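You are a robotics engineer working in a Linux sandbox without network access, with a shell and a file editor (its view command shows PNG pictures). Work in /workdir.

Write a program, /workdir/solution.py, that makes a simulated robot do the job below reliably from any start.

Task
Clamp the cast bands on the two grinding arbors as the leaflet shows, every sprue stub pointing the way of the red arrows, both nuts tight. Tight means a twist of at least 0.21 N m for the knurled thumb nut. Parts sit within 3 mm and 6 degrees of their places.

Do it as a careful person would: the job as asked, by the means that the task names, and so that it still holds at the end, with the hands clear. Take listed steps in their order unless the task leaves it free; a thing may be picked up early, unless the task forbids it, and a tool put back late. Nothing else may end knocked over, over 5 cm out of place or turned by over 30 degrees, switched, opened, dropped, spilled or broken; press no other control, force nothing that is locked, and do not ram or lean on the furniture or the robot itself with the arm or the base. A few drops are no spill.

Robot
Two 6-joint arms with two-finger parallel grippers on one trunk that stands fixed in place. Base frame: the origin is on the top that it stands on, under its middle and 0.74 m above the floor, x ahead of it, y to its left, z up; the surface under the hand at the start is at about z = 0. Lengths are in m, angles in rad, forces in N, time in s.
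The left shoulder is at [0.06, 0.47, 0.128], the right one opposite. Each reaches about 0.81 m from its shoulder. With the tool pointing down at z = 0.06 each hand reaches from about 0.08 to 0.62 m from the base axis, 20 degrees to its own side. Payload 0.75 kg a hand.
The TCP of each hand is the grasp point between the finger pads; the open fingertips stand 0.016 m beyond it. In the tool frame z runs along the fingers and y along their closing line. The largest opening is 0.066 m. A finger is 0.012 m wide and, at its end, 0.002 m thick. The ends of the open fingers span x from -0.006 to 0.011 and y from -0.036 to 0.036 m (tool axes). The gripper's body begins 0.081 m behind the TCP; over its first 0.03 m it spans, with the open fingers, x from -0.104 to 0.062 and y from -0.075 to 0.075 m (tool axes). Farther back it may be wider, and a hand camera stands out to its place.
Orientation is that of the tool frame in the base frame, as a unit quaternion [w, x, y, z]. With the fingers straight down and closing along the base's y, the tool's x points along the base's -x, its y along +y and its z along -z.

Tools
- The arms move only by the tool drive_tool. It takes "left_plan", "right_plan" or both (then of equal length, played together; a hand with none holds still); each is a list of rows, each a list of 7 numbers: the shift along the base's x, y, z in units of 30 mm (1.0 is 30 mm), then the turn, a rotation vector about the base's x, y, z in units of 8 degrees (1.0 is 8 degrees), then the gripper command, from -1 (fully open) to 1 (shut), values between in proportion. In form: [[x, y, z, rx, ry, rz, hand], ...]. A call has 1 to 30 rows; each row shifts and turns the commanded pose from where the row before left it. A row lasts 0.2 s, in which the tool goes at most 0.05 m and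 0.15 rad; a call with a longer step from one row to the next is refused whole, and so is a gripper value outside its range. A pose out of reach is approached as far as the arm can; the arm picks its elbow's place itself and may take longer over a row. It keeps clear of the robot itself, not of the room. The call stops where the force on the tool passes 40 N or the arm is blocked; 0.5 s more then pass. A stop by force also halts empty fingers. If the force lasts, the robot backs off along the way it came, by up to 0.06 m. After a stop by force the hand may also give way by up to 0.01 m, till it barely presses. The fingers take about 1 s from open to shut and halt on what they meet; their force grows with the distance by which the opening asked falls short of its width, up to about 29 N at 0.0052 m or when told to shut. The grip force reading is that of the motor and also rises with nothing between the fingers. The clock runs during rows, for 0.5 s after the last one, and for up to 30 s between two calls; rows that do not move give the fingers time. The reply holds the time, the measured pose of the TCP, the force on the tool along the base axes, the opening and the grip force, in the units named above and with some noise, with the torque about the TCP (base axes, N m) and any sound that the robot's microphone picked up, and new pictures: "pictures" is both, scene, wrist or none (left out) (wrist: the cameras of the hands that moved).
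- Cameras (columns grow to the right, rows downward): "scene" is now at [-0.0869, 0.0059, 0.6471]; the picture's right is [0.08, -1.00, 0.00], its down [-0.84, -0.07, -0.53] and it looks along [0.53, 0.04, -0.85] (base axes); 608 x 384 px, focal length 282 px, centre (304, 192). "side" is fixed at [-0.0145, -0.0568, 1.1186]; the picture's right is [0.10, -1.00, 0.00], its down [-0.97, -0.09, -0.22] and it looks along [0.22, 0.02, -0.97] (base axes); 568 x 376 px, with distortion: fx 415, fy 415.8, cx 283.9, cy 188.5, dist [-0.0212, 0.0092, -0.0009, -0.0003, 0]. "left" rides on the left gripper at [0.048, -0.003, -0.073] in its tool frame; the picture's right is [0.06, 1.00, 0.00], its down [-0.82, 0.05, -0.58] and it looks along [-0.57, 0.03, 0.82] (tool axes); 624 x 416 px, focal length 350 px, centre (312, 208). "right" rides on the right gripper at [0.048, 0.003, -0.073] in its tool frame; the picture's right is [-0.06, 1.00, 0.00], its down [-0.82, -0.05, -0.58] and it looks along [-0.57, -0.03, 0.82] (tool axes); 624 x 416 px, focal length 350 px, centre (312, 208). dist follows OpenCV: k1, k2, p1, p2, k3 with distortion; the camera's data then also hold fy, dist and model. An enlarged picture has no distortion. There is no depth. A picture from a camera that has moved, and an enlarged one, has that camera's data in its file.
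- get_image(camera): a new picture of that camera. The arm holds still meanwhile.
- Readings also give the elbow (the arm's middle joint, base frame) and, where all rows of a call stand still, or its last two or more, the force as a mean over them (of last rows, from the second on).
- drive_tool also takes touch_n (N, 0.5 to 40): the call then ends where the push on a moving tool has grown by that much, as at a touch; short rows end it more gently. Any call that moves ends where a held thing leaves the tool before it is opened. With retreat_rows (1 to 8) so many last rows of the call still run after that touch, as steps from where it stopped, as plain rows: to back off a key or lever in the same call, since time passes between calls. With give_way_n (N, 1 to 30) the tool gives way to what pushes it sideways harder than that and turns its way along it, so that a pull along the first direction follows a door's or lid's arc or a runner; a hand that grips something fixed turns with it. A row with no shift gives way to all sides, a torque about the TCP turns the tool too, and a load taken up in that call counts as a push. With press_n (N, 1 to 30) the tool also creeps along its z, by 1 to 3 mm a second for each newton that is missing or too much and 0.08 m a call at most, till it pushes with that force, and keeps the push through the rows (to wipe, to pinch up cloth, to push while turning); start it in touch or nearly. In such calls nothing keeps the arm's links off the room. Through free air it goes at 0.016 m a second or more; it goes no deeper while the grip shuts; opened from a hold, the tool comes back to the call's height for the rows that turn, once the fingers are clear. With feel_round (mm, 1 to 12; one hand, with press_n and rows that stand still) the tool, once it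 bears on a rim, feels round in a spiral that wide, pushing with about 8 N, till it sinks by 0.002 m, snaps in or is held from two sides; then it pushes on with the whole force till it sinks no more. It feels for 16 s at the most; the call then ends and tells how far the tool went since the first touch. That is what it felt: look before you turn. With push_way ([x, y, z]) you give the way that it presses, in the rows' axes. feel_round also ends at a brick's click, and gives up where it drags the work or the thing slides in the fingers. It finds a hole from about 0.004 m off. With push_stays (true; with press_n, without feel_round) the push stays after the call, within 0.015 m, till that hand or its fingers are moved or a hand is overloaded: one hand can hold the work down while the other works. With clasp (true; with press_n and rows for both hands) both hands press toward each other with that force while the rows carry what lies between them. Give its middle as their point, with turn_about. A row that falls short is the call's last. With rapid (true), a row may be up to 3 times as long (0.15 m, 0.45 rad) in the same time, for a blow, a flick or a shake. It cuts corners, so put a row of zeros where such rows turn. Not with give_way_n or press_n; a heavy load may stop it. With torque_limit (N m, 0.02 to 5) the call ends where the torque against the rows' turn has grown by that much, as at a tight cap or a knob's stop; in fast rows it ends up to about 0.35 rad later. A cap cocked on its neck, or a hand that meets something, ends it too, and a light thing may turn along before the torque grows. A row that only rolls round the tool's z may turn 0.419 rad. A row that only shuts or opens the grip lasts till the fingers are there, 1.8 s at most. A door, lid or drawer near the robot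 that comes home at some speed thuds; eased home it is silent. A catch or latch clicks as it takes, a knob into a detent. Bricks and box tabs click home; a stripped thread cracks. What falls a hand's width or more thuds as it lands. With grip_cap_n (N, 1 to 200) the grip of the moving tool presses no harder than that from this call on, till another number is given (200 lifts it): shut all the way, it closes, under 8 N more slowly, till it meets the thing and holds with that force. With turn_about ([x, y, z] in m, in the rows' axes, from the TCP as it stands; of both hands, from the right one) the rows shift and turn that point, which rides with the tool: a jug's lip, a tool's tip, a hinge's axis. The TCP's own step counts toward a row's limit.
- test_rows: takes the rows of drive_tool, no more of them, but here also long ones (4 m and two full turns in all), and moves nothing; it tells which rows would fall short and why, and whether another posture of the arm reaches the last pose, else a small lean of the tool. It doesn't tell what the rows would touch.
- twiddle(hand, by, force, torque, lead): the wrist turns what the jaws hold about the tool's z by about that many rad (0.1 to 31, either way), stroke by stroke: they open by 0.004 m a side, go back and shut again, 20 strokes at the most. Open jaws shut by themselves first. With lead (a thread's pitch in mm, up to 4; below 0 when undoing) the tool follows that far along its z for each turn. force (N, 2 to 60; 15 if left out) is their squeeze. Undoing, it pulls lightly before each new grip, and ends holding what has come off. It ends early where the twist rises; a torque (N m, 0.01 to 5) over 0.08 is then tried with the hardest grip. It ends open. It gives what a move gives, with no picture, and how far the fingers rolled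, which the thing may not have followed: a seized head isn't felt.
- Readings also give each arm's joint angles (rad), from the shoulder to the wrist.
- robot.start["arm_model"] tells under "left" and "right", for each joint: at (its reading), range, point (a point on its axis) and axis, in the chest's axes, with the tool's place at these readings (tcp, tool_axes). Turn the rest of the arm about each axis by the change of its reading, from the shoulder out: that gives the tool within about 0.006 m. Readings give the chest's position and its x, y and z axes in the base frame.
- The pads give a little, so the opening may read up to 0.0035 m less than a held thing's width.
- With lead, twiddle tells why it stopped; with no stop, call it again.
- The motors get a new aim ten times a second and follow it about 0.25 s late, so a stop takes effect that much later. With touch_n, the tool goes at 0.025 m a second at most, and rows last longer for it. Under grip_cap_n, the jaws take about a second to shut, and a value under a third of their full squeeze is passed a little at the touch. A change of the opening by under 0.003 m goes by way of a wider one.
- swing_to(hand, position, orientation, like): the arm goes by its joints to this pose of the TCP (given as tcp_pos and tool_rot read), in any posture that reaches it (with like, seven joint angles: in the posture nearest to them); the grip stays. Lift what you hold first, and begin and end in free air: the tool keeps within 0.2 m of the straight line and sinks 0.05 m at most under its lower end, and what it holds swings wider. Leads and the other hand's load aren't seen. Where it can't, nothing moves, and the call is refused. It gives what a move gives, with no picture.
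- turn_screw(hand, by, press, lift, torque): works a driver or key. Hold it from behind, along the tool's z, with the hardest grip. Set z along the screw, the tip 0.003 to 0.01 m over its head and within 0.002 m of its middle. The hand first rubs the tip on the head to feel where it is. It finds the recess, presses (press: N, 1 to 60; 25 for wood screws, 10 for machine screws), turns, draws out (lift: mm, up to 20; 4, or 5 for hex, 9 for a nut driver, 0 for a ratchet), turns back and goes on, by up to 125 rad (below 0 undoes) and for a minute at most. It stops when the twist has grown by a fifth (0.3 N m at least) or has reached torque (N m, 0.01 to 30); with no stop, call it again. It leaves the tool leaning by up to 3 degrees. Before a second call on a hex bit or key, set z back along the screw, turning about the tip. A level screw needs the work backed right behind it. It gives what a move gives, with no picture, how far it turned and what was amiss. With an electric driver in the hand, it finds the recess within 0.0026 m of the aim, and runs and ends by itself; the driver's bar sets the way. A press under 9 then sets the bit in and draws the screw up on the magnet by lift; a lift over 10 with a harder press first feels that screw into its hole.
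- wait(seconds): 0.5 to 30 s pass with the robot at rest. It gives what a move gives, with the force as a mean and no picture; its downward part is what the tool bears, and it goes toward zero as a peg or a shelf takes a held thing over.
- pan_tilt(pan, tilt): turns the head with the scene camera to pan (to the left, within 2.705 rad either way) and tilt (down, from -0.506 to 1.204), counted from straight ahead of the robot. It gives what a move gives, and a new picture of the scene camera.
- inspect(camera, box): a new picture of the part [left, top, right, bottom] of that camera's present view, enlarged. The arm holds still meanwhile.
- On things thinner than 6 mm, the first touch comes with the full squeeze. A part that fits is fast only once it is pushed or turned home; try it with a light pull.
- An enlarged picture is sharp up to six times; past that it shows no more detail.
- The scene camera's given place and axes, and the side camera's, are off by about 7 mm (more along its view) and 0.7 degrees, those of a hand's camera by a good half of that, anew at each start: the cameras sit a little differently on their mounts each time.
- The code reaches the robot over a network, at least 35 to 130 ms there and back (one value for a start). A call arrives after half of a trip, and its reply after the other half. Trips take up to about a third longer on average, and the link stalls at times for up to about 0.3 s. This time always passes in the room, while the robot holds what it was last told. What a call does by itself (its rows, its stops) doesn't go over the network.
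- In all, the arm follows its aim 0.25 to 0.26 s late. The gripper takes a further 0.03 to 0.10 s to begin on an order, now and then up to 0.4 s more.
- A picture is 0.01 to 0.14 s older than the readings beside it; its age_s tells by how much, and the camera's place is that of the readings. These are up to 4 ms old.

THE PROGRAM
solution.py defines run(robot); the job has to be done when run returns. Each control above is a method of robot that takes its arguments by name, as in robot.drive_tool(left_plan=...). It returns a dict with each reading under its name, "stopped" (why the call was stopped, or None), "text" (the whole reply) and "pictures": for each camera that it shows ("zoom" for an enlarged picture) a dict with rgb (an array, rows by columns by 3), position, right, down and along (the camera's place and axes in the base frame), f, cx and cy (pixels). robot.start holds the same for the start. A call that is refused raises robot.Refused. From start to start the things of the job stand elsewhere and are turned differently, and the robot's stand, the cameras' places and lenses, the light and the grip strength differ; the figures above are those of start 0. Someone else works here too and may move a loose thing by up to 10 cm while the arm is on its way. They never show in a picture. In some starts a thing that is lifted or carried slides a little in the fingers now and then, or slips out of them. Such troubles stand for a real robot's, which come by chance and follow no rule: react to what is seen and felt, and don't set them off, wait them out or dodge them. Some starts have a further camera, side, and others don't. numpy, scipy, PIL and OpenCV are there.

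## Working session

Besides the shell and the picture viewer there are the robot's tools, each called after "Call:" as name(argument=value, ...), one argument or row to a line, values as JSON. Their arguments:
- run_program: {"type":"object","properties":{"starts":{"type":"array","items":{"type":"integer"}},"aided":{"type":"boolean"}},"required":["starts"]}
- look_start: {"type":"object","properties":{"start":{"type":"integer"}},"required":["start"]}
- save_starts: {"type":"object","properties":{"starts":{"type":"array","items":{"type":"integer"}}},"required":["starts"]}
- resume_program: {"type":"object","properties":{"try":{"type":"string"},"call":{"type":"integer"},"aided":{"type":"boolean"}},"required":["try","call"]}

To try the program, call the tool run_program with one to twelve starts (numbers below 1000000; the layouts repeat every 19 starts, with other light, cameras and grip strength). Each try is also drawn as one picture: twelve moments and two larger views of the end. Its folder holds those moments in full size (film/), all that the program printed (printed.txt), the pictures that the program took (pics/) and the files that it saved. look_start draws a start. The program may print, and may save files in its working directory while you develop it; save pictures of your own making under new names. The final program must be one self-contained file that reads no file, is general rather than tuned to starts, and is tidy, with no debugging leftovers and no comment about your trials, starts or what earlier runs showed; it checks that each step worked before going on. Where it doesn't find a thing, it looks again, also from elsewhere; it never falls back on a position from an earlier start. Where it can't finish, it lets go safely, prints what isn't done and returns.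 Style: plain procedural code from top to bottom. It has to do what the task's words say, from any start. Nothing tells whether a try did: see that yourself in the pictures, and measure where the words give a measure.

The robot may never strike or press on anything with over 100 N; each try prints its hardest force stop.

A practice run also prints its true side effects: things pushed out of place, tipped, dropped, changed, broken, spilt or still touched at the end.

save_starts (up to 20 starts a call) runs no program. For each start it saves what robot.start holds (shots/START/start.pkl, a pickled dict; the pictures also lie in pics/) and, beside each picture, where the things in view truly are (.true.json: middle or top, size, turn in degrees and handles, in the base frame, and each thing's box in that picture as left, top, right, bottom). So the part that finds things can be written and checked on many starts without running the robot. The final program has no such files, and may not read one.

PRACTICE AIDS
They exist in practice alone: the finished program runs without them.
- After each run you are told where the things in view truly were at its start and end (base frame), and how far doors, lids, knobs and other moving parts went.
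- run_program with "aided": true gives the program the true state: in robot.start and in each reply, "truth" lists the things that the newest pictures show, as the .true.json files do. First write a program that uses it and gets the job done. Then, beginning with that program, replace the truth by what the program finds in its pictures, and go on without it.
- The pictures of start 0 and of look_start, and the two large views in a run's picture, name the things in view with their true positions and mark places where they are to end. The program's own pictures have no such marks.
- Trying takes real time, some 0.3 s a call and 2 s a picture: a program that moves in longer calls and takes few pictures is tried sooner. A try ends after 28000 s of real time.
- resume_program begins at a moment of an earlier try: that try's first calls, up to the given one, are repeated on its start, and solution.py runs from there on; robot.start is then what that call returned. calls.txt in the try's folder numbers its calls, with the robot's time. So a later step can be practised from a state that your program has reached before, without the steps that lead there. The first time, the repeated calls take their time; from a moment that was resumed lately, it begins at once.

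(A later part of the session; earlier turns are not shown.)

```bash
cd /workdir && ls && wc -l src/*.py && cat build.sh && cat src/a_head.py
```

```text
an.py
build.sh
cal.pkl
dev.py
ed.py
exp.py
g1.py
g2.py
lib.py
lib0.py
mkexp.py
p1.py
pics
q0.py
q1.pkl
q1.py
q2.py
q3.py
q4.py
runs
shots
smoke.py
solution.py
src
src_v1
start0
sv.py
t1.py
t10.py
t11.py
t12.py
t13.py
t14.py
t15.py
t16.py
t17.py
t2.py
t3.py
t4.py
t5.py
t6.py
t7.py
t8.py
t9.py
tile.py
tv.py
v
w1.py
w2.py
  195 src/a_head.py
  257 src/b_vision.py
   87 src/c_find.py
  174 src/c_tumbled.py
  148 src/d_motion.py
  248 src/e_survey.py
  525 src/f_task.py
 1634 total
#!/bin/bash
# build.sh exp|dev|final
cd /workdir
case $1 in
 exp) cat src/*.py | sed 's/^\( *\)#T /\1/' > solution.py; cat exp.py dev.py >> solution.py;;
 dev) cat src/*.py | sed 's/^\( *\)#T /\1/' > solution.py; cat dev.py >> solution.py;;
 final) cat src/*.py | grep -v '^ *#T ' > solution.py;;
esac
python3 -c "import ast;ast.parse(open('solution.py').read())"; python3 -m pyflakes solution.py 2>/dev/null | head; wc -l solution.py
"""Stacks bands, spacers and collars on the two grinding arbors, bridges them and tightens the nuts.

Lengths are in m and angles in rad. A pose is a 4 x 4 matrix in the base frame. A "spot" is
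[x, y, z, yaw, lean] of the point between the fingertips. With no lean, the fingers point straight down;
the lean turns the hand about the line along which they close.
"""
import re
from functools import lru_cache
from itertools import product

import cv2
import numpy as np
from scipy import ndimage
from scipy.spatial.transform import Rotation

MM = 0.001
DEGREE = np.pi / 180
HANDS = ("left", "right")

# The robot. Joint values leave out the unused third joint.
JOINTS = [0, 1, 3, 4, 5, 6]
TIP = 16.3 * MM                                          # fingertips beyond the TCP
OPEN = 66 * MM
STICTION = np.array([3.8, 9.8, 8.5, 1.2, 1.6, 4.5]) * 0.001  # how far each joint trails its aim
DROOP = np.array([0, -16, -10.5, 0, 0, 0]) * 0.001         # aim less reading, without the stiction
REACH = 0.592                                            # from shoulder to wrist, short of a straight elbow
WRIST = 0.216                                            # wrist above the fingertips
TRAVEL = 0.118                                           # height of the fingertips that clears the studs
LEANS = -42 * DEGREE, 36 * DEGREE                        # how far the hand can lean just over the table
FINGER = np.array([[10.7, 29.8, -13.8], [8.8, -0.07, 16.4], [-1.3, -0.22, 16.1], [-21.1, 5.1, -40.4]]) * MM
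# The hand as boxes: from and to along the tool's x, half width (beyond a finger's face for the first three),
# from and to above the fingertips.
HAND = np.array([[-5, 11, 7, 0, 12], [-12, 12, 16, 12, 30], [-25, 18, 28, 30, 97], [30, 62, 15, 72, 110],
                 [-35, 35, 75, 95, 140], [-110, 0, 35, 97, 180], [-50, 50, 50, 140, 280]]) * MM

# The fixture, in its own frame: origin on the table between the arbors, arrows along -x.
PLATE_TOP = 12 * MM
SEAT = 26 * MM
SHANK_TOP = 62.3 * MM
CONE_TOP = 71.5 * MM
STUD_TOP = 96.5 * MM
ARBOR_Y = 42 * MM
ARBORS = np.array([[-0.3, 42, 0], [-0.3, -42, 0]]) * MM
RIM = np.array([[-44.06, -84.7], [39.48, -84.7], [39.48, 84.7], [-44.06, 84.7]]) * MM

# The parts: outer radius, bore radius, height, and the width and height of their rounded edge.
SHAPES = {
    "rose band": np.array([10.6, 8.3, 6.6, 1.0, 4.2]) * MM,
    "yellow band": np.array([12.4, 10.1, 6.6, 1.0, 4.2]) * MM,
    "black spacer": np.array([10.5, 8.35, 6.0, 0.6, 0.6]) * MM,
    "blue spacer": np.array([12.25, 10.1, 6.0, 0.6, 0.6]) * MM,
    "small collar": np.array([11.5, 8.3, 14.0, 0.6, 0.6]) * MM,
    "large collar": np.array([13.25, 10.1, 14.0, 0.6, 0.6]) * MM,
    "nut": np.array([13.2, 5.15, 16.0, 0.3, 0.3]) * MM,
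    "bar": np.array([13.0, 4.5, 8.0, 0.3, 0.3]) * MM,
}
# Their colours: redness, yellowness, leeway in saturation and in hue, lightness and its leeway.
COLOURS = {
    "rose band": (0.345, 0.19, 0.18, 0.07, 4.5, 2.0),
    "yellow band": (0.25, 1.05, 0.35, 0.2, 4.2, 2.0),
    "black spacer": (0.03, 0.02, 0.15, 0.15, 3.4, 0.55),
    "blue spacer": (-0.35, -0.66, 0.3, 0.22, 4.1, 2.0),
    "small collar": (0.0, 0.03, 0.12, 0.12, 4.7, 0.6),
    "large collar": (0.0, 0.03, 0.12, 0.12, 4.7, 0.6),
    "nut": (0.21, 0.74, 0.22, 0.12, 4.4, 2.0),
    "bar": (0.75, 0.7, 0.28, 0.25, 4.3, 2.0),
    "table": (-0.29, -0.03, 0.13, 0.1, 4.2, 2.0),
}
BOSS = 8 * MM, 6 * MM        # radius and height of the boss under the nut's knurl
BAR_HALF = 60 * MM
FALLEN = 25 * DEGREE         # a part tilted by more has to be righted
POST_TOP = 21 * MM
REST_TOP = 14 * MM
PITCH = 1.25 * MM
THREAD_START = 87 * MM       # the nut's underside where the thread takes it
TIGHT = 0.21                 # N m
FIRM = 0.31                  # N m, the twist aimed at

# The leaflet's steps, each with the parts for the thin arbor (on the left) and the thick one.
BANDS, SPACERS = ("rose band", "yellow band"), ("black spacer", "blue spacer")
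STEPS = [BANDS, SPACERS, BANDS, SPACERS, BANDS, ("small collar", "large collar"), ("bar",), ("nut", "nut")]


# ---------------------------------------------------------------- geometry

def rotation(vector):
    return cv2.Rodrigues(np.asarray(vector, float))[0]


def frame(place, axes=np.eye(3)):
    pose = np.eye(4)
    pose[:3, 3], pose[:3, :3] = place, axes
    return pose


def level(place, yaw=0.0):
    return frame(place, rotation([0, 0, yaw]))


def spot_at(place, z, yaw, lean=0.0):
    return np.array([place[0], place[1], z, yaw, lean], float)


def over(spot, z=TRAVEL):
    return spot_at(spot, z, spot[3], spot[4] if z < TRAVEL else 0)


def tool_at(spot):
    axes = rotation([0, 0, spot[3]]) @ rotation([0, spot[4], 0]) @ np.diag([-1, 1, -1])
    return frame(spot[:3] - TIP * axes[:, 2], axes)


def nudged(pose, step):
    return frame(pose[:3, 3] + step[:3], rotation(step[3:]) @ pose[:3, :3])


def difference(pose, other):
    return np.r_[pose[:3, 3] - other[:3, 3], Rotation.from_matrix(pose[:3, :3] @ other[:3, :3].T).as_rotvec()]


def carried(pose, points):
    return np.asarray(points) @ pose[:3, :3].T + pose[:3, 3]


def squared_up(axes):
    u, _, v = np.linalg.svd(np.asarray(axes, float).T)
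    return u @ v


def wrapped(angle):
    return (angle + np.pi) % (2 * np.pi) - np.pi


def heading(vector):
    return np.arctan2(vector[1], vector[0])


def apart(a, b):
    return np.linalg.norm(np.asarray(a)[..., :2] - np.asarray(b)[..., :2], axis=-1)


# ---------------------------------------------------------------- arm model

def new_arm(start, hand):
    """The arm's chain, and what is known of its errors: six joint offsets, sag, base shift, camera mount."""
    model, chest = start["arm_model"][hand], np.array(start["chest position"])
    axes = np.array(model["axis"])[JOINTS]
    arm = dict(hand=hand, side=1 if hand == "left" else -1, at=np.array(model["at"])[JOINTS],
               range=np.array(model["range"])[JOINTS], points=np.array(model["point"])[JOINTS] + chest,
               axes=axes / np.linalg.norm(axes, axis=1)[:, None],
               tool=frame(model["tcp"] + chest, squared_up(model["tool_axes"])),
               errors=np.zeros(16), droop=DROOP, stiction=STICTION, opening=OPEN, gap=OPEN, gains=1, parked=False)
    arm["spread"] = np.diag(np.r_[0.02, 0.015, 0.015, [0.035] * 3, 0.02, 0.015, 0.015, 0.002, [0.005] * 3, [0.006] * 3] ** 2)
    arm["shoulder"] = arm["points"][1]
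    arm["lens"] = view_of(start["pictures"][hand])
    arm["mount"] = np.linalg.inv(arm["tool"]) @ arm["lens"]["pose"]
    arm["joints"] = arm["at"].copy()
    return arm


def chain(arm, joints):
    """The tool's pose as the robot reads it at these joint angles, and its Jacobian."""
    link, axes, points = np.eye(4), [], []
    for axis, point, angle in zip(arm["axes"], arm["points"], joints - arm["at"]):
        axes.append(link[:3, :3] @ axis)
        points.append(carried(link, point))
        turn = rotation(axis * angle)
        link = link @ frame(point - turn @ point, turn)
    tool = link @ arm["tool"]
    return tool, np.hstack([np.cross(axes, tool[:3, 3] - points), axes]).T


def true_tool(arm, joints, errors):
    offsets = errors[:6].copy()
    offsets[1] += errors[6] * (apart(chain(arm, joints)[0][:3, 3], arm["shoulder"]) - 0.45)
    tool = chain(arm, joints + offsets)[0]
    tool[:3, 3] += errors[7:10]
    return tool


def true_camera(arm, joints, errors):
    return true_tool(arm, joints, errors) @ nudged(arm["mount"], errors[10:])


def joints_for(arm, goal, joints, errors):
    for _ in range(20):
        miss = difference(goal, true_tool(arm, joints, errors))
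        if np.abs(miss).max() < 2e-5:
            break
        jacobian = chain(arm, joints)[1]
        step = np.linalg.solve(jacobian.T @ jacobian + 1e-5 * np.eye(6), jacobian.T @ miss)
        joints = joints + step * min(1, 0.5 / np.abs(step).max())
    return joints
```

```bash
cd /workdir && cat src/f_task.py
```

```text
# ---------------------------------------------------------------- planning a grip

ALL_YAWS = np.arange(-270, 271, 10) * DEGREE


def opening_for(kind):
    return 2 * SHAPES[kind][0] + 12 * MM


def kept_above(spot, floor):
    """The spot, raised if need be so that the fingertips stay over the floor."""
    return over(spot, max(spot[2], floor + 0.7 * MM + FINGER[1, 0] * max(0, -np.sin(spot[4]))))


def grip_spot(kind, pose, yaw, lean=0.0):
    """Where the fingertips grip the part. The pads' middle is a little off the wrist's axis; a nut goes on the axis."""
    off, depth = (0, 4.5 * MM) if kind == "nut" else (3 * MM, 2.5 * MM * (1 + np.sin(tilt_of(pose))))
    place = middle_of(kind, pose) + tool_at([0, 0, 0, yaw, lean])[:3, :3] @ [-off, 0, depth]
    return kept_above(np.r_[place, yaw, lean], foot_of(kind, pose))


def can_work_at(arm, place):
    return np.linalg.norm([*place[:2], TRAVEL + WRIST] - arm["shoulder"]) < REACH - 0.004


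def room_to_grip(shop, arm, kind, pose):
    """A function of yaw and lean that tells how much room the hand has on its way down to the part."""
    points = obstacles(shop, middle_of(kind, pose), 0.075 if kind == "bar" and pose[2, 3] < 0.05 else SHAPES[kind][0] + 0.008)
    points = points[points[:, 2] > foot_of(kind, pose) + 4 * MM]

    @lru_cache(None)
    def clearance(yaw, lean=0.0):
        spot = grip_spot(kind, pose, yaw, lean)
        return min(room(arm, points, one, opening_for(kind)) for one in (spot, over(spot)))
    return clearance


def failures_near(shop, pose, yaw):
    return sum(apart(spot, pose[:3, 3]) < 0.015 and abs(wrapped(spot[3] - yaw)) < 0.4 for spot in shop["bad grips"])


def plan_carry(robot, shop, arm, kind, pose, target, aligned):
    """How to take the part and put it at the target with most room for the upright hand, or None."""
    ends = pose, target
    rooms, tested = [room_to_grip(shop, arm, kind, end) for end in ends], {}
    stub = kind in BANDS and lies_flat(kind, pose)
    offsets = np.array([0, 180] if kind == "bar" else range(0, 360, 10)) * DEGREE
    now, plans = spot_of(arm)[3], []
    for offset in offsets[np.abs(np.sin(offsets)) < 0.8] if stub else offsets:
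        turns = heading(target[:, 0]) + offset + np.array([0, np.pi] if kind == "bar" else [0])
        for take in yaws_like(heading(pose[:, 0]) + offset):
            bother = abs(take - now) + 10 * (stub * np.sin(offset) ** 2 + failures_near(shop, pose, take))
            for put in yaws_like(turns) if aligned else ALL_YAWS:
                clear, effort = min(rooms[0](take), rooms[1](put)), bother + abs(put - take) + abs(put)
                if clear > 2 * MM:
                    plans.append((min(clear, 0.015) + 0.1 * min(rooms[1](put), 0.015) - 0.0005 * effort, take, put))
    for merit, *yaws in sorted(plans, reverse=True):
        for end, yaw in enumerate(yaws):
            if (end, yaw) not in tested:
                tested[end, yaw] = can_go_down_to(robot, arm, grip_spot(kind, ends[end], yaw))
            if not tested[end, yaw]:
                break
        else:
            #T tr('plan',np.degrees(yaws),merit,rooms[0](yaws[0]),rooms[1](yaws[1]))
            return dict(take=(yaws[0], 0), target=target, put=(yaws[1], 0))
    return None


def free_place(shop, kind, arms):
    """A level pose on the bare table, with room round it, that these arms reach."""
    points = obstacles(shop)
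    points = points[points[:, 2] < 0.13]
    margins = np.where(points[:, 2] > 0.04, 0.03, 0)
    places = [p for p in grid([0.2, 0], (0.14, 0.16), 0.008, 0).reshape(-1, 3) if all(can_work_at(arm, p) for arm in arms)]
    poses = [level(p, yaw) for p in places for yaw in ((0, np.pi / 2) if kind == "bar" else (0,))]
    body = np.c_[np.linspace(-0.05, 0.05, 5), np.zeros((5, 2))] if kind == "bar" else np.zeros((1, 3))
    gaps = [min(0.06, *((apart(points, p) - margins).min() for p in carried(pose, body)))
            - 0.01 * apart(pose[:3, 3], shop["plate"][:3, 3]) for pose in poses]
    #T tr('free',poses[np.argmax(gaps)][:3,3]*1000,max(gaps))
    if max(gaps) < 0.02:
        raise RuntimeError(f"there is no free place to set the {kind} down")
    return poses[np.argmax(gaps)]


def can_lean(robot, arm, spot):
    """A leaning hand keeps its wrist over the bench, away from the walls."""
    wrist = carried(tool_at(spot), [0, 0, TIP - WRIST])
    return 0.05 < wrist[0] < 0.43 and abs(wrist[1]) < 0.46 and can_go_down_to(robot, arm, spot)


def leaning_place(robot, shop, arm, lean):
    """A spot just over the bare table at which the hand has room to lean so."""
    points, now, options = obstacles(shop), spot_of(arm), []
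    for place in grid([0.22, 0.14 * arm["side"]], (0.18, 0.28), 0.02, 0).reshape(-1, 3):
        gap = apart(points, place).min()
        if gap > 0.035 and can_work_at(arm, place) and apart(place, arm["shoulder"]) > 0.22:
            for spot in (spot_at(place, 0.004, yaw, lean) for yaw in ALL_YAWS[::3]):
                clear = min(room(arm, points, one, OPEN) for one in (spot, over(spot)))
                effort = apart(place, now) + apart(place, shop["plate"][:3, 3]) + 0.05 * abs(spot[3] - now[3])
                if clear > 8 * MM:
                    options.append((min(clear, 0.018) + 0.2 * min(gap, 0.06) - 0.005 * effort, spot))
    for merit, spot in sorted(options, key=lambda option: -option[0]):
        if can_lean(robot, arm, spot):
            #T tr('leaning place',spot*[1000,1000,1000,57.3,57.3],merit,len(options))
            return spot
    raise RuntimeError("there is no free place to right a fallen part")


def plan_righting(robot, shop, arm, kind, pose):
    """How to grip a fallen part across its level diameter and set it down nearer upright, or None.

    A nut that lies on its head needs a lean at both ends. Without room for that, it is only carried to the open.
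    """
    tilt, way = tilt_of(pose), heading(pose[:, 2])
    on_head, clearance, now = tilt > 115 * DEGREE, room_to_grip(shop, arm, kind, pose), spot_of(arm)[3]
    yaws = ALL_YAWS if tilt > np.pi - FALLEN / 2 else yaws_like(way + np.add.outer([0, np.pi], np.array([0, -12, 12]) * DEGREE))
    options = []
    for yaw in yaws:
        turn = -np.sign(np.cos(yaw - way)) * tilt
        for lean in (0, LEANS[int(turn < 0)]) if on_head else (0,):
            effort = abs(yaw - now) + 10 * failures_near(shop, pose, yaw) + 20 * abs(np.sin(yaw - way) * np.sin(tilt))
            if clearance(yaw, lean) > (8 * MM if lean else 0.5 * MM):
                options.append((min(clearance(yaw, lean), 0.015) + abs(lean) - 0.0005 * effort, yaw, lean, turn))
    for merit, yaw, lean, turn in sorted(options, reverse=True):
        if (can_lean if lean else can_go_down_to)(robot, arm, grip_spot(kind, pose, yaw, lean)):
            put_lean = np.clip(lean + turn, *LEANS)
            spot = leaning_place(robot, shop, arm, put_lean)
            #T tr('righting',np.degrees([yaw,lean,turn,put_lean]),merit)
            return dict(take=(yaw, lean), target=level([*spot[:2], 0]), put=(spot[3], 0 if on_head and not lean else put_lean))
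    return None


def plan_move(robot, shop, arm, kind, pose, goal):
    """The next move of the part: to its goal if one grip can do that, else to the table. None if there is no room."""
    if kind != "bar" and tilt_of(pose) > FALLEN:
        return plan_righting(robot, shop, arm, kind, pose)
    plan = plan_carry(robot, shop, arm, kind, pose, goal, kind in BANDS or kind == "bar") if lies_flat(kind, pose) else None
    return plan or plan_carry(robot, shop, arm, kind, pose, free_place(shop, kind, shop["arms"]), kind == "bar")


# ---------------------------------------------------------------- taking and setting down

def look_at(robot, arm, kind, pose, reach):
    width = 2 * reach + (0.1 if kind == "bar" else 0.036)
    return locate(close_view(robot, arm, middle_of(kind, pose), width), kind, pose, reach)


def find_from_above(robot, shop, arm, kind, pose):
    """Looks for the part near this pose from over it, and if need be once more from another side."""
    yaws = yaws_like(heading(pose[:, 0]) + np.array([0, np.pi])) if kind == "bar" else ALL_YAWS
    points = obstacles(shop)
    for attempt in range(2):
        yaw = best_yaw(arm, points[points[:, 2] > 0.04], np.r_[pose[:2, 3], 0.04], opening_for(kind), yaws, spot_of(arm)[3])
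        if room(arm, points, spot_at(pose[:, 3], TRAVEL, yaw), arm["opening"]) < 3 * MM:
            break
        travel(robot, shop, arm, spot_at(pose[:, 3], TRAVEL, yaw))
        seen = look_at(robot, arm, kind, pose, 0.028)
        if seen is not None:
            return seen
        yaws = yaws[np.abs(wrapped(yaws - yaw)) > 1.5]
    return None


def approach(robot, shop, arm, kind, pose, goal):
    """Brings the open hand close over the part and looks again, planning anew if it lies otherwise than it seemed.

    Gives the part's pose and the plan, or None for both.
    """
    for attempt in range(3):
        plan = plan_move(robot, shop, arm, kind, pose, goal)
        if plan is None:
            break
        spot = grip_spot(kind, pose, *plan["take"])
        if abs(spot[3] - spot_of(arm)[3]) > 0.05 or attempt > 0:
            rise(robot, arm)
            travel(robot, shop, arm, over(spot))
        arm["opening"] = opening_for(kind)
        glide(robot, arm, over(spot, max(top_of(kind, pose), max(levels_of(kind)) + SHAPES[kind][2]) + 0.014), 0.02)
        before, pose = pose, look_at(robot, arm, kind, pose, 0.009 if lies_flat(kind, pose) else 0.014)
        if pose is None:
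            break
        agreement = pose[:3, 2] @ before[:3, 2]
        same_attitude = (agreement if kind == "nut" else abs(agreement)) > np.cos(12 * DEGREE)
        if attempt == 2 or (same_attitude and abs(foot_of(kind, pose) - foot_of(kind, before)) < 7 * MM):
            if (kind in BANDS and lies_flat(kind, pose) and lies_flat(kind, before)) or kind == "bar":
                plan["take"] = plan["take"][0] + wrapped(2 * (heading(pose[:, 0]) - heading(before[:, 0]))) / 2, 0
            if plan["target"] is not goal or tilt_of(pose) < FALLEN:
                return pose, plan
    return None, None


def holding(arm, kind):
    return arm["opening"] == 0 and arm["gap"] > 2 * SHAPES[kind][0] - 3.3 * MM


def close_on(robot, arm, kind, pose, yaw, lean=0.0):
    """Comes down round the part and grips it. Gives its pose in the tool's frame, or None."""
    spot = grip_spot(kind, pose, yaw, lean)
    left = settle(robot, arm, over(spot, top_of(kind, pose) + 0.002), 0.008, 2.5 * MM, 2.5 * MM)
    if np.abs(left[:3]).max() < 5 * MM:
        left = settle(robot, arm, spot, 0.004, 1.5 * MM, 0.9 * MM)
    if np.abs(left[:3]).max() > (3 if lies_flat(kind, pose) else 5) * MM:
        return None
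    held = np.linalg.inv(true_tool(arm, arm["joints"], arm["errors"])) @ pose
    held[1, 3] -= middle_of(kind, held)[1]
    set_opening(robot, arm, 0)
    widest = 2 * SHAPES[kind][0] + (1.3 if lies_flat(kind, pose) else 6 if kind in BANDS else 2.5) * MM
    return held if holding(arm, kind) and arm["gap"] < widest else None


def take(robot, arm, kind, pose, yaw, lean):
    """Grips and lifts the part. Gives its pose in the tool's frame, or None."""
    held = close_on(robot, arm, kind, pose, yaw, lean)
    if held is not None:
        glide(robot, arm, spot_of(arm) + [0, 0, 0.016, 0, 0], 0.005, free=False)
        rise(robot, arm)
    return held if holding(arm, kind) else None


def topple_bar(robot, shop, arm, pose):
    """Pushes a bar that stands on its edge over with one of the open fingers."""
    points, middle = obstacles(shop, pose[:3, 3], 0.075), middle_of("bar", pose)
    z = top_of("bar", pose) - 0.007
    yaw = best_yaw(arm, points, [*middle[:2], z], OPEN, yaws_like(heading(pose[:, 0]) + np.array([0, np.pi])), spot_of(arm)[3])
    spot, across = spot_at(middle, z, yaw), np.array([-np.sin(yaw), np.cos(yaw), 0, 0, 0])
    push = max((spot + side * 0.03 * across for side in (-1, 1)), key=lambda end: room(arm, points, end, 0.04))
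    arm["opening"] = 0.04
    rise(robot, arm)
    travel(robot, shop, arm, over(spot))
    glide(robot, arm, over(spot, z + 0.025), 0.02)
    for end in (spot, push):
        glide(robot, arm, end, 0.005, free=False)
    rise(robot, arm)


def seen_in_hand(robot, arm, kind, held):
    """The held part's pose in the tool's frame as the hand's camera sees it now."""
    expected = true_tool(arm, arm["joints"], arm["errors"]) @ held
    view = close_view(robot, arm, expected[:3, 3] + [0, 0, SHAPES[kind][2] / 2], 0.11 if kind == "bar" else 0.055)
    image, expected = likeness(view, kind, 1.0), view["tool"] @ held
    axes = np.kron(np.eye(2), view["tool"][:3, :3])
    fits = []
    for start, slide, tilt in ((expected, 0.8 * MM, 0.02), (match_part(view, image, kind, expected, 0.009)[0], 3 * MM, 0.2)):
        spread = axes @ np.diag(np.array([slide, 0.5 * MM, slide, 0.01, tilt, 0.02]) ** 2) @ axes.T
        fits.append(fit_part(view, image, kind, start, spread))
    pose, support = fits[0] if fits[0][1] > fits[1][1] - 0.08 else fits[1]
    if support < 0.5:
        pose = expected
    if kind in BANDS:
        turned, clarity = along_stub(view, image, kind, pose)
        pose = turned if clarity > 0.25 else pose
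    #T new=np.linalg.inv(view['tool'])@pose;tr('held',new[:3,3]*1000,'change',np.round(difference(new,held)*[1000,1000,1000,57.3,57.3,57.3],1),[round(f[1],2) for f in fits]);keep('held',view=view,kind=kind,T=pose,held=held)
    return np.linalg.inv(view["tool"]) @ pose


def spot_for(held, goal, yaw, z, lean=0.0):
    """The spot at which the middle of the held part's underside is over the goal at height z."""
    return np.r_[[*goal[:2, 3], z] - (tool_at([0, 0, 0, yaw, lean]) @ held)[:3, 3], yaw, lean]


def let_go(robot, arm, kind):
    """Opens the fingers and rises, a leaning hand at first without righting itself."""
    set_opening(robot, arm, opening_for(kind))
    if abs(spot_of(arm)[4]) > 0.1:
        glide(robot, arm, spot_of(arm) + [0, 0, 0.03, 0, 0], 0.01)
    rise(robot, arm)


def set_down(robot, shop, arm, kind, held, target, yaw, lean=0.0):
    """Puts the held part on the table and notes where it is."""
    hanging = tool_at([0, 0, 0, yaw, lean]) @ held
    spot = kept_above(spot_for(held, target, yaw, hanging[2, 3] - foot_of(kind, hanging) + 0.001, lean), 0)
    travel(robot, shop, arm, over(spot))
    for rest, pace in ((0.02, 0.02), (0, 0.004)):
        if holding(arm, kind):
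            glide(robot, arm, over(spot, spot[2] + rest), pace, free=rest > 0)
    if holding(arm, kind):
        pose = true_tool(arm, arm["joints"], arm["errors"]) @ held
        place = [*middle_of(kind, pose)[:2], 0]
        shop["parts"].append(dict(kind=kind, pose=level(place, heading(pose[:, 0])), score=2, worth=2))
    let_go(robot, arm, kind)


def put_aside(robot, shop, arm, kind, held):
    target = free_place(shop, kind, [arm])
    yaws = yaws_like(heading(target[:, 0]) + np.array([0, np.pi])) if kind == "bar" else ALL_YAWS
    yaw = best_yaw(arm, obstacles(shop), target[:3, 3], opening_for(kind), yaws, spot_of(arm)[3])
    set_down(robot, shop, arm, kind, held, target, yaw)


# ---------------------------------------------------------------- stacking

def put_on(robot, shop, arm, kind, held, goal, yaw):
    """Lowers the held part over its arbor, or the bar over both. Gives its pose in the hand and whether it got down."""
    points = obstacles(shop)
    square = level(goal[:3, 3], heading(shop["plate"][:, 0]))
    beside = [spot_at(carried(square, [x, 0, 0]), TRAVEL, yaw) for x in (-0.035, 0.035)]
    travel(robot, shop, arm, max(beside, key=lambda spot: min(0.015, room(arm, points, spot, 0.03)) - 0.01 * apart(spot, spot_of(arm))))
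    for attempt in range(3):
        if not holding(arm, kind):
            break
        held = seen_in_hand(robot, arm, kind, held)
        if kind in BANDS or kind == "bar":
            period = 2 * np.pi if kind in BANDS else np.pi
            turn = heading(goal[:, 0]) - heading((tool_at([0, 0, 0, yaw, 0]) @ held)[:, 0])
            yaw += (turn + period / 2) % period - period / 2
        settle(robot, arm, spot_for(held, goal, yaw, STUD_TOP + 0.012), 0.015, 3.5 * MM, 5 * MM)
        if kind in ("bar", "nut"):
            settle(robot, arm, spot_for(held, goal, yaw, STUD_TOP + 0.006), 0.004, 1.5 * MM, 2 * MM)
            settle(robot, arm, spot_for(held, goal, yaw, STUD_TOP + 0.002), 0.003, 0.8 * MM, 1.5 * MM)
            stages = [(STUD_TOP - 0.005, 0.002), (goal[2, 3] + 0.001, 0.003)]
        else:
            settle(robot, arm, spot_for(held, goal, yaw, CONE_TOP + 0.002), 0.008, 2 * MM, 3 * MM)
            stages = [(max(SHANK_TOP - 0.007, goal[2, 3] + 0.002), 0.004), (goal[2, 3] + 0.002, 0.006)]
        for z, pace in stages:
            left = glide(robot, arm, spot_for(held, goal, yaw, z), pace, free=False)
            if left[2] < -3 * MM or not holding(arm, kind):
                break
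        else:
            if abs(left[3]) > DEGREE or left[2] < -1.5 * MM:
                glide(robot, arm, spot_for(held, goal, yaw, z), pace, free=False)
            return held, True
        #T tr('JAM',left*1000)
        if holding(arm, kind):
            glide(robot, arm, spot_for(held, goal, yaw, STUD_TOP + 0.012), 0.008, free=False)
    return held, False


def seen_on_arbor(robot, shop, arm, kind, goal):
    """Looks at the seat from the side of the arrows. Gives the pose of the part there, or None."""
    outer, bore, height, _, _ = SHAPES[kind]
    facing = heading(shop["plate"][:, 0])
    place = carried(level(goal[:3, 3], facing), [0 if kind == "bar" else -0.03, 0, 0])[:2]
    travel(robot, shop, arm, spot_at(place, TRAVEL, spot_of(arm)[3] if kind == "bar" else facing))
    view = close_view(robot, arm, goal[:3, 3] + [0, 0, height / 2], 0.12 if kind == "bar" else 0.05)
    image = likeness(view, kind, 1.0)
    starts = [nudged(goal, np.array([x, y, 0, 0, 0, 0]) * MM) for x, y in product((0, -1.2, 1.2), repeat=2)]
    pose, support = max((fit_part(view, image, kind, start, variances(0.8 * MM, 1.0 * MM, 0.01, 0.01), kind not in ("bar", "nut"))
                         for start in starts), key=lambda fit: fit[1])
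    face = arc([0, 0, height], (outer + bore) / 2, heading(carried(np.linalg.inv(pose), view["pose"][:3, 3])), 1.0)[:, :3]
    tint = sample(image, project(view, carried(pose, face))[None]).mean()
    pose, clarity = along_stub(view, image, kind, pose) if kind in BANDS else (pose, 1)
    #T tr('placed',np.round(difference(pose,goal)*[1000,1000,1000,57.3,57.3,57.3],1),'sup',support,'tint',tint,'stub',clarity);keep('placed',view=view,kind=kind,T=pose,goal=goal)
    there = np.abs(difference(pose, goal)[:3]).max() < 3.5 * MM and support > 0.5 and tint > 0.2 and clarity > 0.1
    return pose if there else None


def turn_band(robot, shop, arm, kind, pose, goal):
    """Turns a band on its arbor till the stub points along the arrow."""
    pose = level(goal[:3, 3], heading(pose[:, 0]))
    plan = plan_carry(robot, shop, arm, kind, pose, goal, True)
    if plan is None:
        raise RuntimeError(f"there is no room to turn the {kind} on its arbor")
    yaws = plan["take"][0], plan["put"][0]
    arm["opening"] = opening_for(kind)
    travel(robot, shop, arm, over(grip_spot(kind, pose, yaws[0])))
    held = close_on(robot, arm, kind, pose, yaws[0])
    if held is not None:
        for yaw in np.linspace(*yaws, int(abs(yaws[1] - yaws[0]) / 0.6) + 2)[1:]:
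            glide(robot, arm, spot_for(held, goal, yaw, goal[2, 3] + 0.001), free=False)
    let_go(robot, arm, kind)


def twist_after(robot, arm, angle):
    """Turns the wrist clockwise by a small step. Gives the torque against it, the joint's friction included."""
    return roll(robot, arm, -angle, 0.1)[arm["hand"] + "_ft_torque"][2]


def wring(robot, arm):
    """Grips the seated nut and turns on in small steps till it is firm or the fingers slip. Gives the hardest twist."""
    friction = np.median([twist_after(robot, arm, 2 * DEGREE) for _ in range(3)])
    set_opening(robot, arm, 0)
    twists = [0]
    while holding(arm, "nut") and len(twists) < 13 and max(twists) < FIRM and twists[-1] > max(twists) - 0.1:
        twists.append(twist_after(robot, arm, 2 * DEGREE) - friction)
    #T tr('wring',friction,np.round(twists,2))
    return max(twists)


def screw_down(robot, shop, arm, goal):
    """Runs the held nut down its stud in long strokes of the wrist, then tightens it. Gives the twist reached."""
    points = obstacles(shop, goal[:3, 3], 0.016)
    grip = np.r_[goal[:2, 3], THREAD_START]
    clear = np.array([room(arm, points, np.r_[grip, yaw, 0], opening_for("nut")) > 0.012 for yaw in ALL_YAWS])
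    runs = ndimage.label(clear)[0]
    span = ALL_YAWS[runs == np.bincount(runs, clear).argmax()]
    #T tr('span',span[0],span[-1]);keep('state',arm=dict(arm),shop=dict(shop,arms=[dict(a) for a in shop['arms']]),goal=goal,n=robot.n)
    twists, seated, turned = [0], False, 0
    while turned < 12 * 2 * np.pi and len(twists) < 7:
        start = spot_of(arm)[3]
        if seated:
            twists.append(wring(robot, arm))
            if max(twists) >= FIRM or sum(twist > TIGHT + 0.02 for twist in twists) >= 2:
                break
            seated = max(twists[-2:]) > 0.08 or len(twists) % 2 == 0
        else:
            set_opening(robot, arm, 0)
            if not holding(arm, "nut"):
                break
            angle = max(0.3, start - span[0])
            rate = 0.4 if turned + angle < 5.2 * 2 * np.pi else 0.14
            seated = bool(roll(robot, arm, -angle, rate, angle / (2 * np.pi) * PITCH, torque_limit=0.12)["stopped"])
            turned += max(0.5, start - spot_of(arm)[3])
            #T tr('stroke',spot_of(arm)*[1000,1000,1000,57.3,57.3],turned/6.283)
            #T if seated: keep('state',arm=dict(arm),shop=dict(shop,arms=[dict(a) for a in shop['arms']]),goal=goal,n=robot.n)
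        set_opening(robot, arm, opening_for("nut"))
        if not seated or spot_of(arm)[3] < span[0] + 0.6:
            roll(robot, arm, span[-1] - spot_of(arm)[3], 0.44)
        if np.abs(spot_of(arm)[:3] - grip).max() > (0.7 if seated else 1.2) * MM:
            settle(robot, arm, np.r_[grip, spot_of(arm)[3], 0], 0.003, (0.9 if seated else 1.5) * MM, 1.5 * MM)
    return max(twists)


def finish_nut(robot, shop, arm, goal):
    twist = screw_down(robot, shop, arm, goal)
    let_go(robot, arm, "nut")
    if twist < TIGHT or seen_on_arbor(robot, shop, arm, "nut", goal) is None:
        raise RuntimeError(f"a nut is not down on the bar and tight (twist {twist:.2f} N m)")
    print(f"nut tightened to {twist:.2f} N m")


def finish_band(robot, shop, arm, kind, seen, goal):
    for attempt in range(4):
        if seen is not None and abs(difference(seen, goal)[5]) < (3 if attempt < 2 else 5) * DEGREE:
            return
        if seen is not None:
            turn_band(robot, shop, arm, kind, seen, goal)
        seen = seen_on_arbor(robot, shop, arm, kind, goal)
    raise RuntimeError(f"the stub of a {kind} does not point along the arrow")


def mount(robot, shop, arm, kind, held, goal, yaw):
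    """Puts the held part in its place and checks it there. False if it has to be picked up anew."""
    stop = frame([*goal[:2, 3], THREAD_START], goal[:3, :3]) if kind == "nut" else goal
    held, down = put_on(robot, shop, arm, kind, held, stop, yaw)
    if not down and holding(arm, kind):
        put_aside(robot, shop, arm, kind, held)
        return False
    if not (down and kind == "nut"):
        let_go(robot, arm, kind)
        seen = seen_on_arbor(robot, shop, arm, kind, stop)
        if seen is None:
            survey(robot, shop)
            return False
        if kind in BANDS:
            finish_band(robot, shop, arm, kind, seen, goal)
        if kind == "nut":
            travel(robot, shop, arm, over(grip_spot(kind, stop, spot_of(arm)[3])))
            close_on(robot, arm, kind, stop, spot_of(arm)[3])
    if kind == "nut":
        finish_nut(robot, shop, arm, goal)
    return True


def next_part(robot, shop, kind):
    """The best known part of this kind. Without one, the head looks again, then the hands."""
    for look in (None, survey, search):
        if look:
            look(robot, shop)
        known = [part for part in shop["parts"] if part["kind"] == kind]
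        if known:
            part = max(known, key=lambda part: part["worth"])
            shop["parts"] = [other for other in shop["parts"] if other is not part]
            return part["pose"]
    raise RuntimeError(f"no {kind} was found")


def fit_one(robot, shop, kind, goal):
    """Brings one part of this kind to its goal, by way of the table if it has fallen or one grip cannot do it."""
    for attempt in range(20):
        pose = next_part(robot, shop, kind)
        place = pose[:3, 3]
        arm = max(shop["arms"], key=lambda arm: (can_work_at(arm, place), can_work_at(arm, goal[:3, 3]),
                                                 -max(apart(arm["shoulder"], place), apart(arm["shoulder"], goal[:3, 3]))))
        #T tr('=====',kind,arm['hand'],place,'attempt',attempt)
        bring_in(robot, shop, arm)
        pose = find_from_above(robot, shop, arm, kind, pose)
        if pose is not None and kind == "bar" and tilt_of(pose) > 2 * FALLEN:
            topple_bar(robot, shop, arm, pose)
            continue
        if pose is not None:
            pose, plan = approach(robot, shop, arm, kind, pose, goal)
        if pose is None:
            shop["misses"].append((kind, place))
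            survey(robot, shop)
            continue
        if lies_flat(kind, pose) and abs(pose[2, 3] - POST_TOP) < 4 * MM:
            shop["posts"].append(pose[:3, 3])
        held = take(robot, arm, kind, pose, *plan["take"])
        if held is None:
            shop["bad grips"].append(grip_spot(kind, pose, *plan["take"]))
            let_go(robot, arm, kind)
            survey(robot, shop)
        elif plan["target"] is not goal:
            set_down(robot, shop, arm, kind, held, plan["target"], *plan["put"])
        elif mount(robot, shop, arm, kind, held, goal, plan["put"][0]):
            return
    raise RuntimeError(f"the {kind} could not be put on")


def assemble(robot, shop):
    survey(robot, shop)
    for arm in shop["arms"]:
        bring_in(robot, shop, arm)
        calibrate(robot, shop, arm)
    z = SEAT
    for step in STEPS:
        for kind, arbor in zip(step, ARBORS if len(step) == 2 else [ARBORS.mean(0)]):
            fit_one(robot, shop, kind, shop["plate"] @ level(arbor + [0, 0, z], np.pi / 2 if kind == "bar" else np.pi))
            shop["needed"].remove(kind)
        z += SHAPES[step[0]][2]


def run(robot):
    shop = {"arms": [new_arm(robot.start, hand) for hand in HANDS], "needed": [kind for step in STEPS for kind in step],
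            "misses": [], "bad grips": [], "posts": []}
    try:
        assemble(robot, shop)
    except (RuntimeError, robot.Refused) as trouble:
        #T tr(traceback.format_exc())
        print(f"Stopped: {trouble}. Not done: {', '.join(shop['needed'])}.")
    for arm in shop["arms"]:
        if arm["opening"] == 0:
            set_opening(robot, arm, arm["gap"] + 12 * MM)
        park(robot, shop, arm)
```

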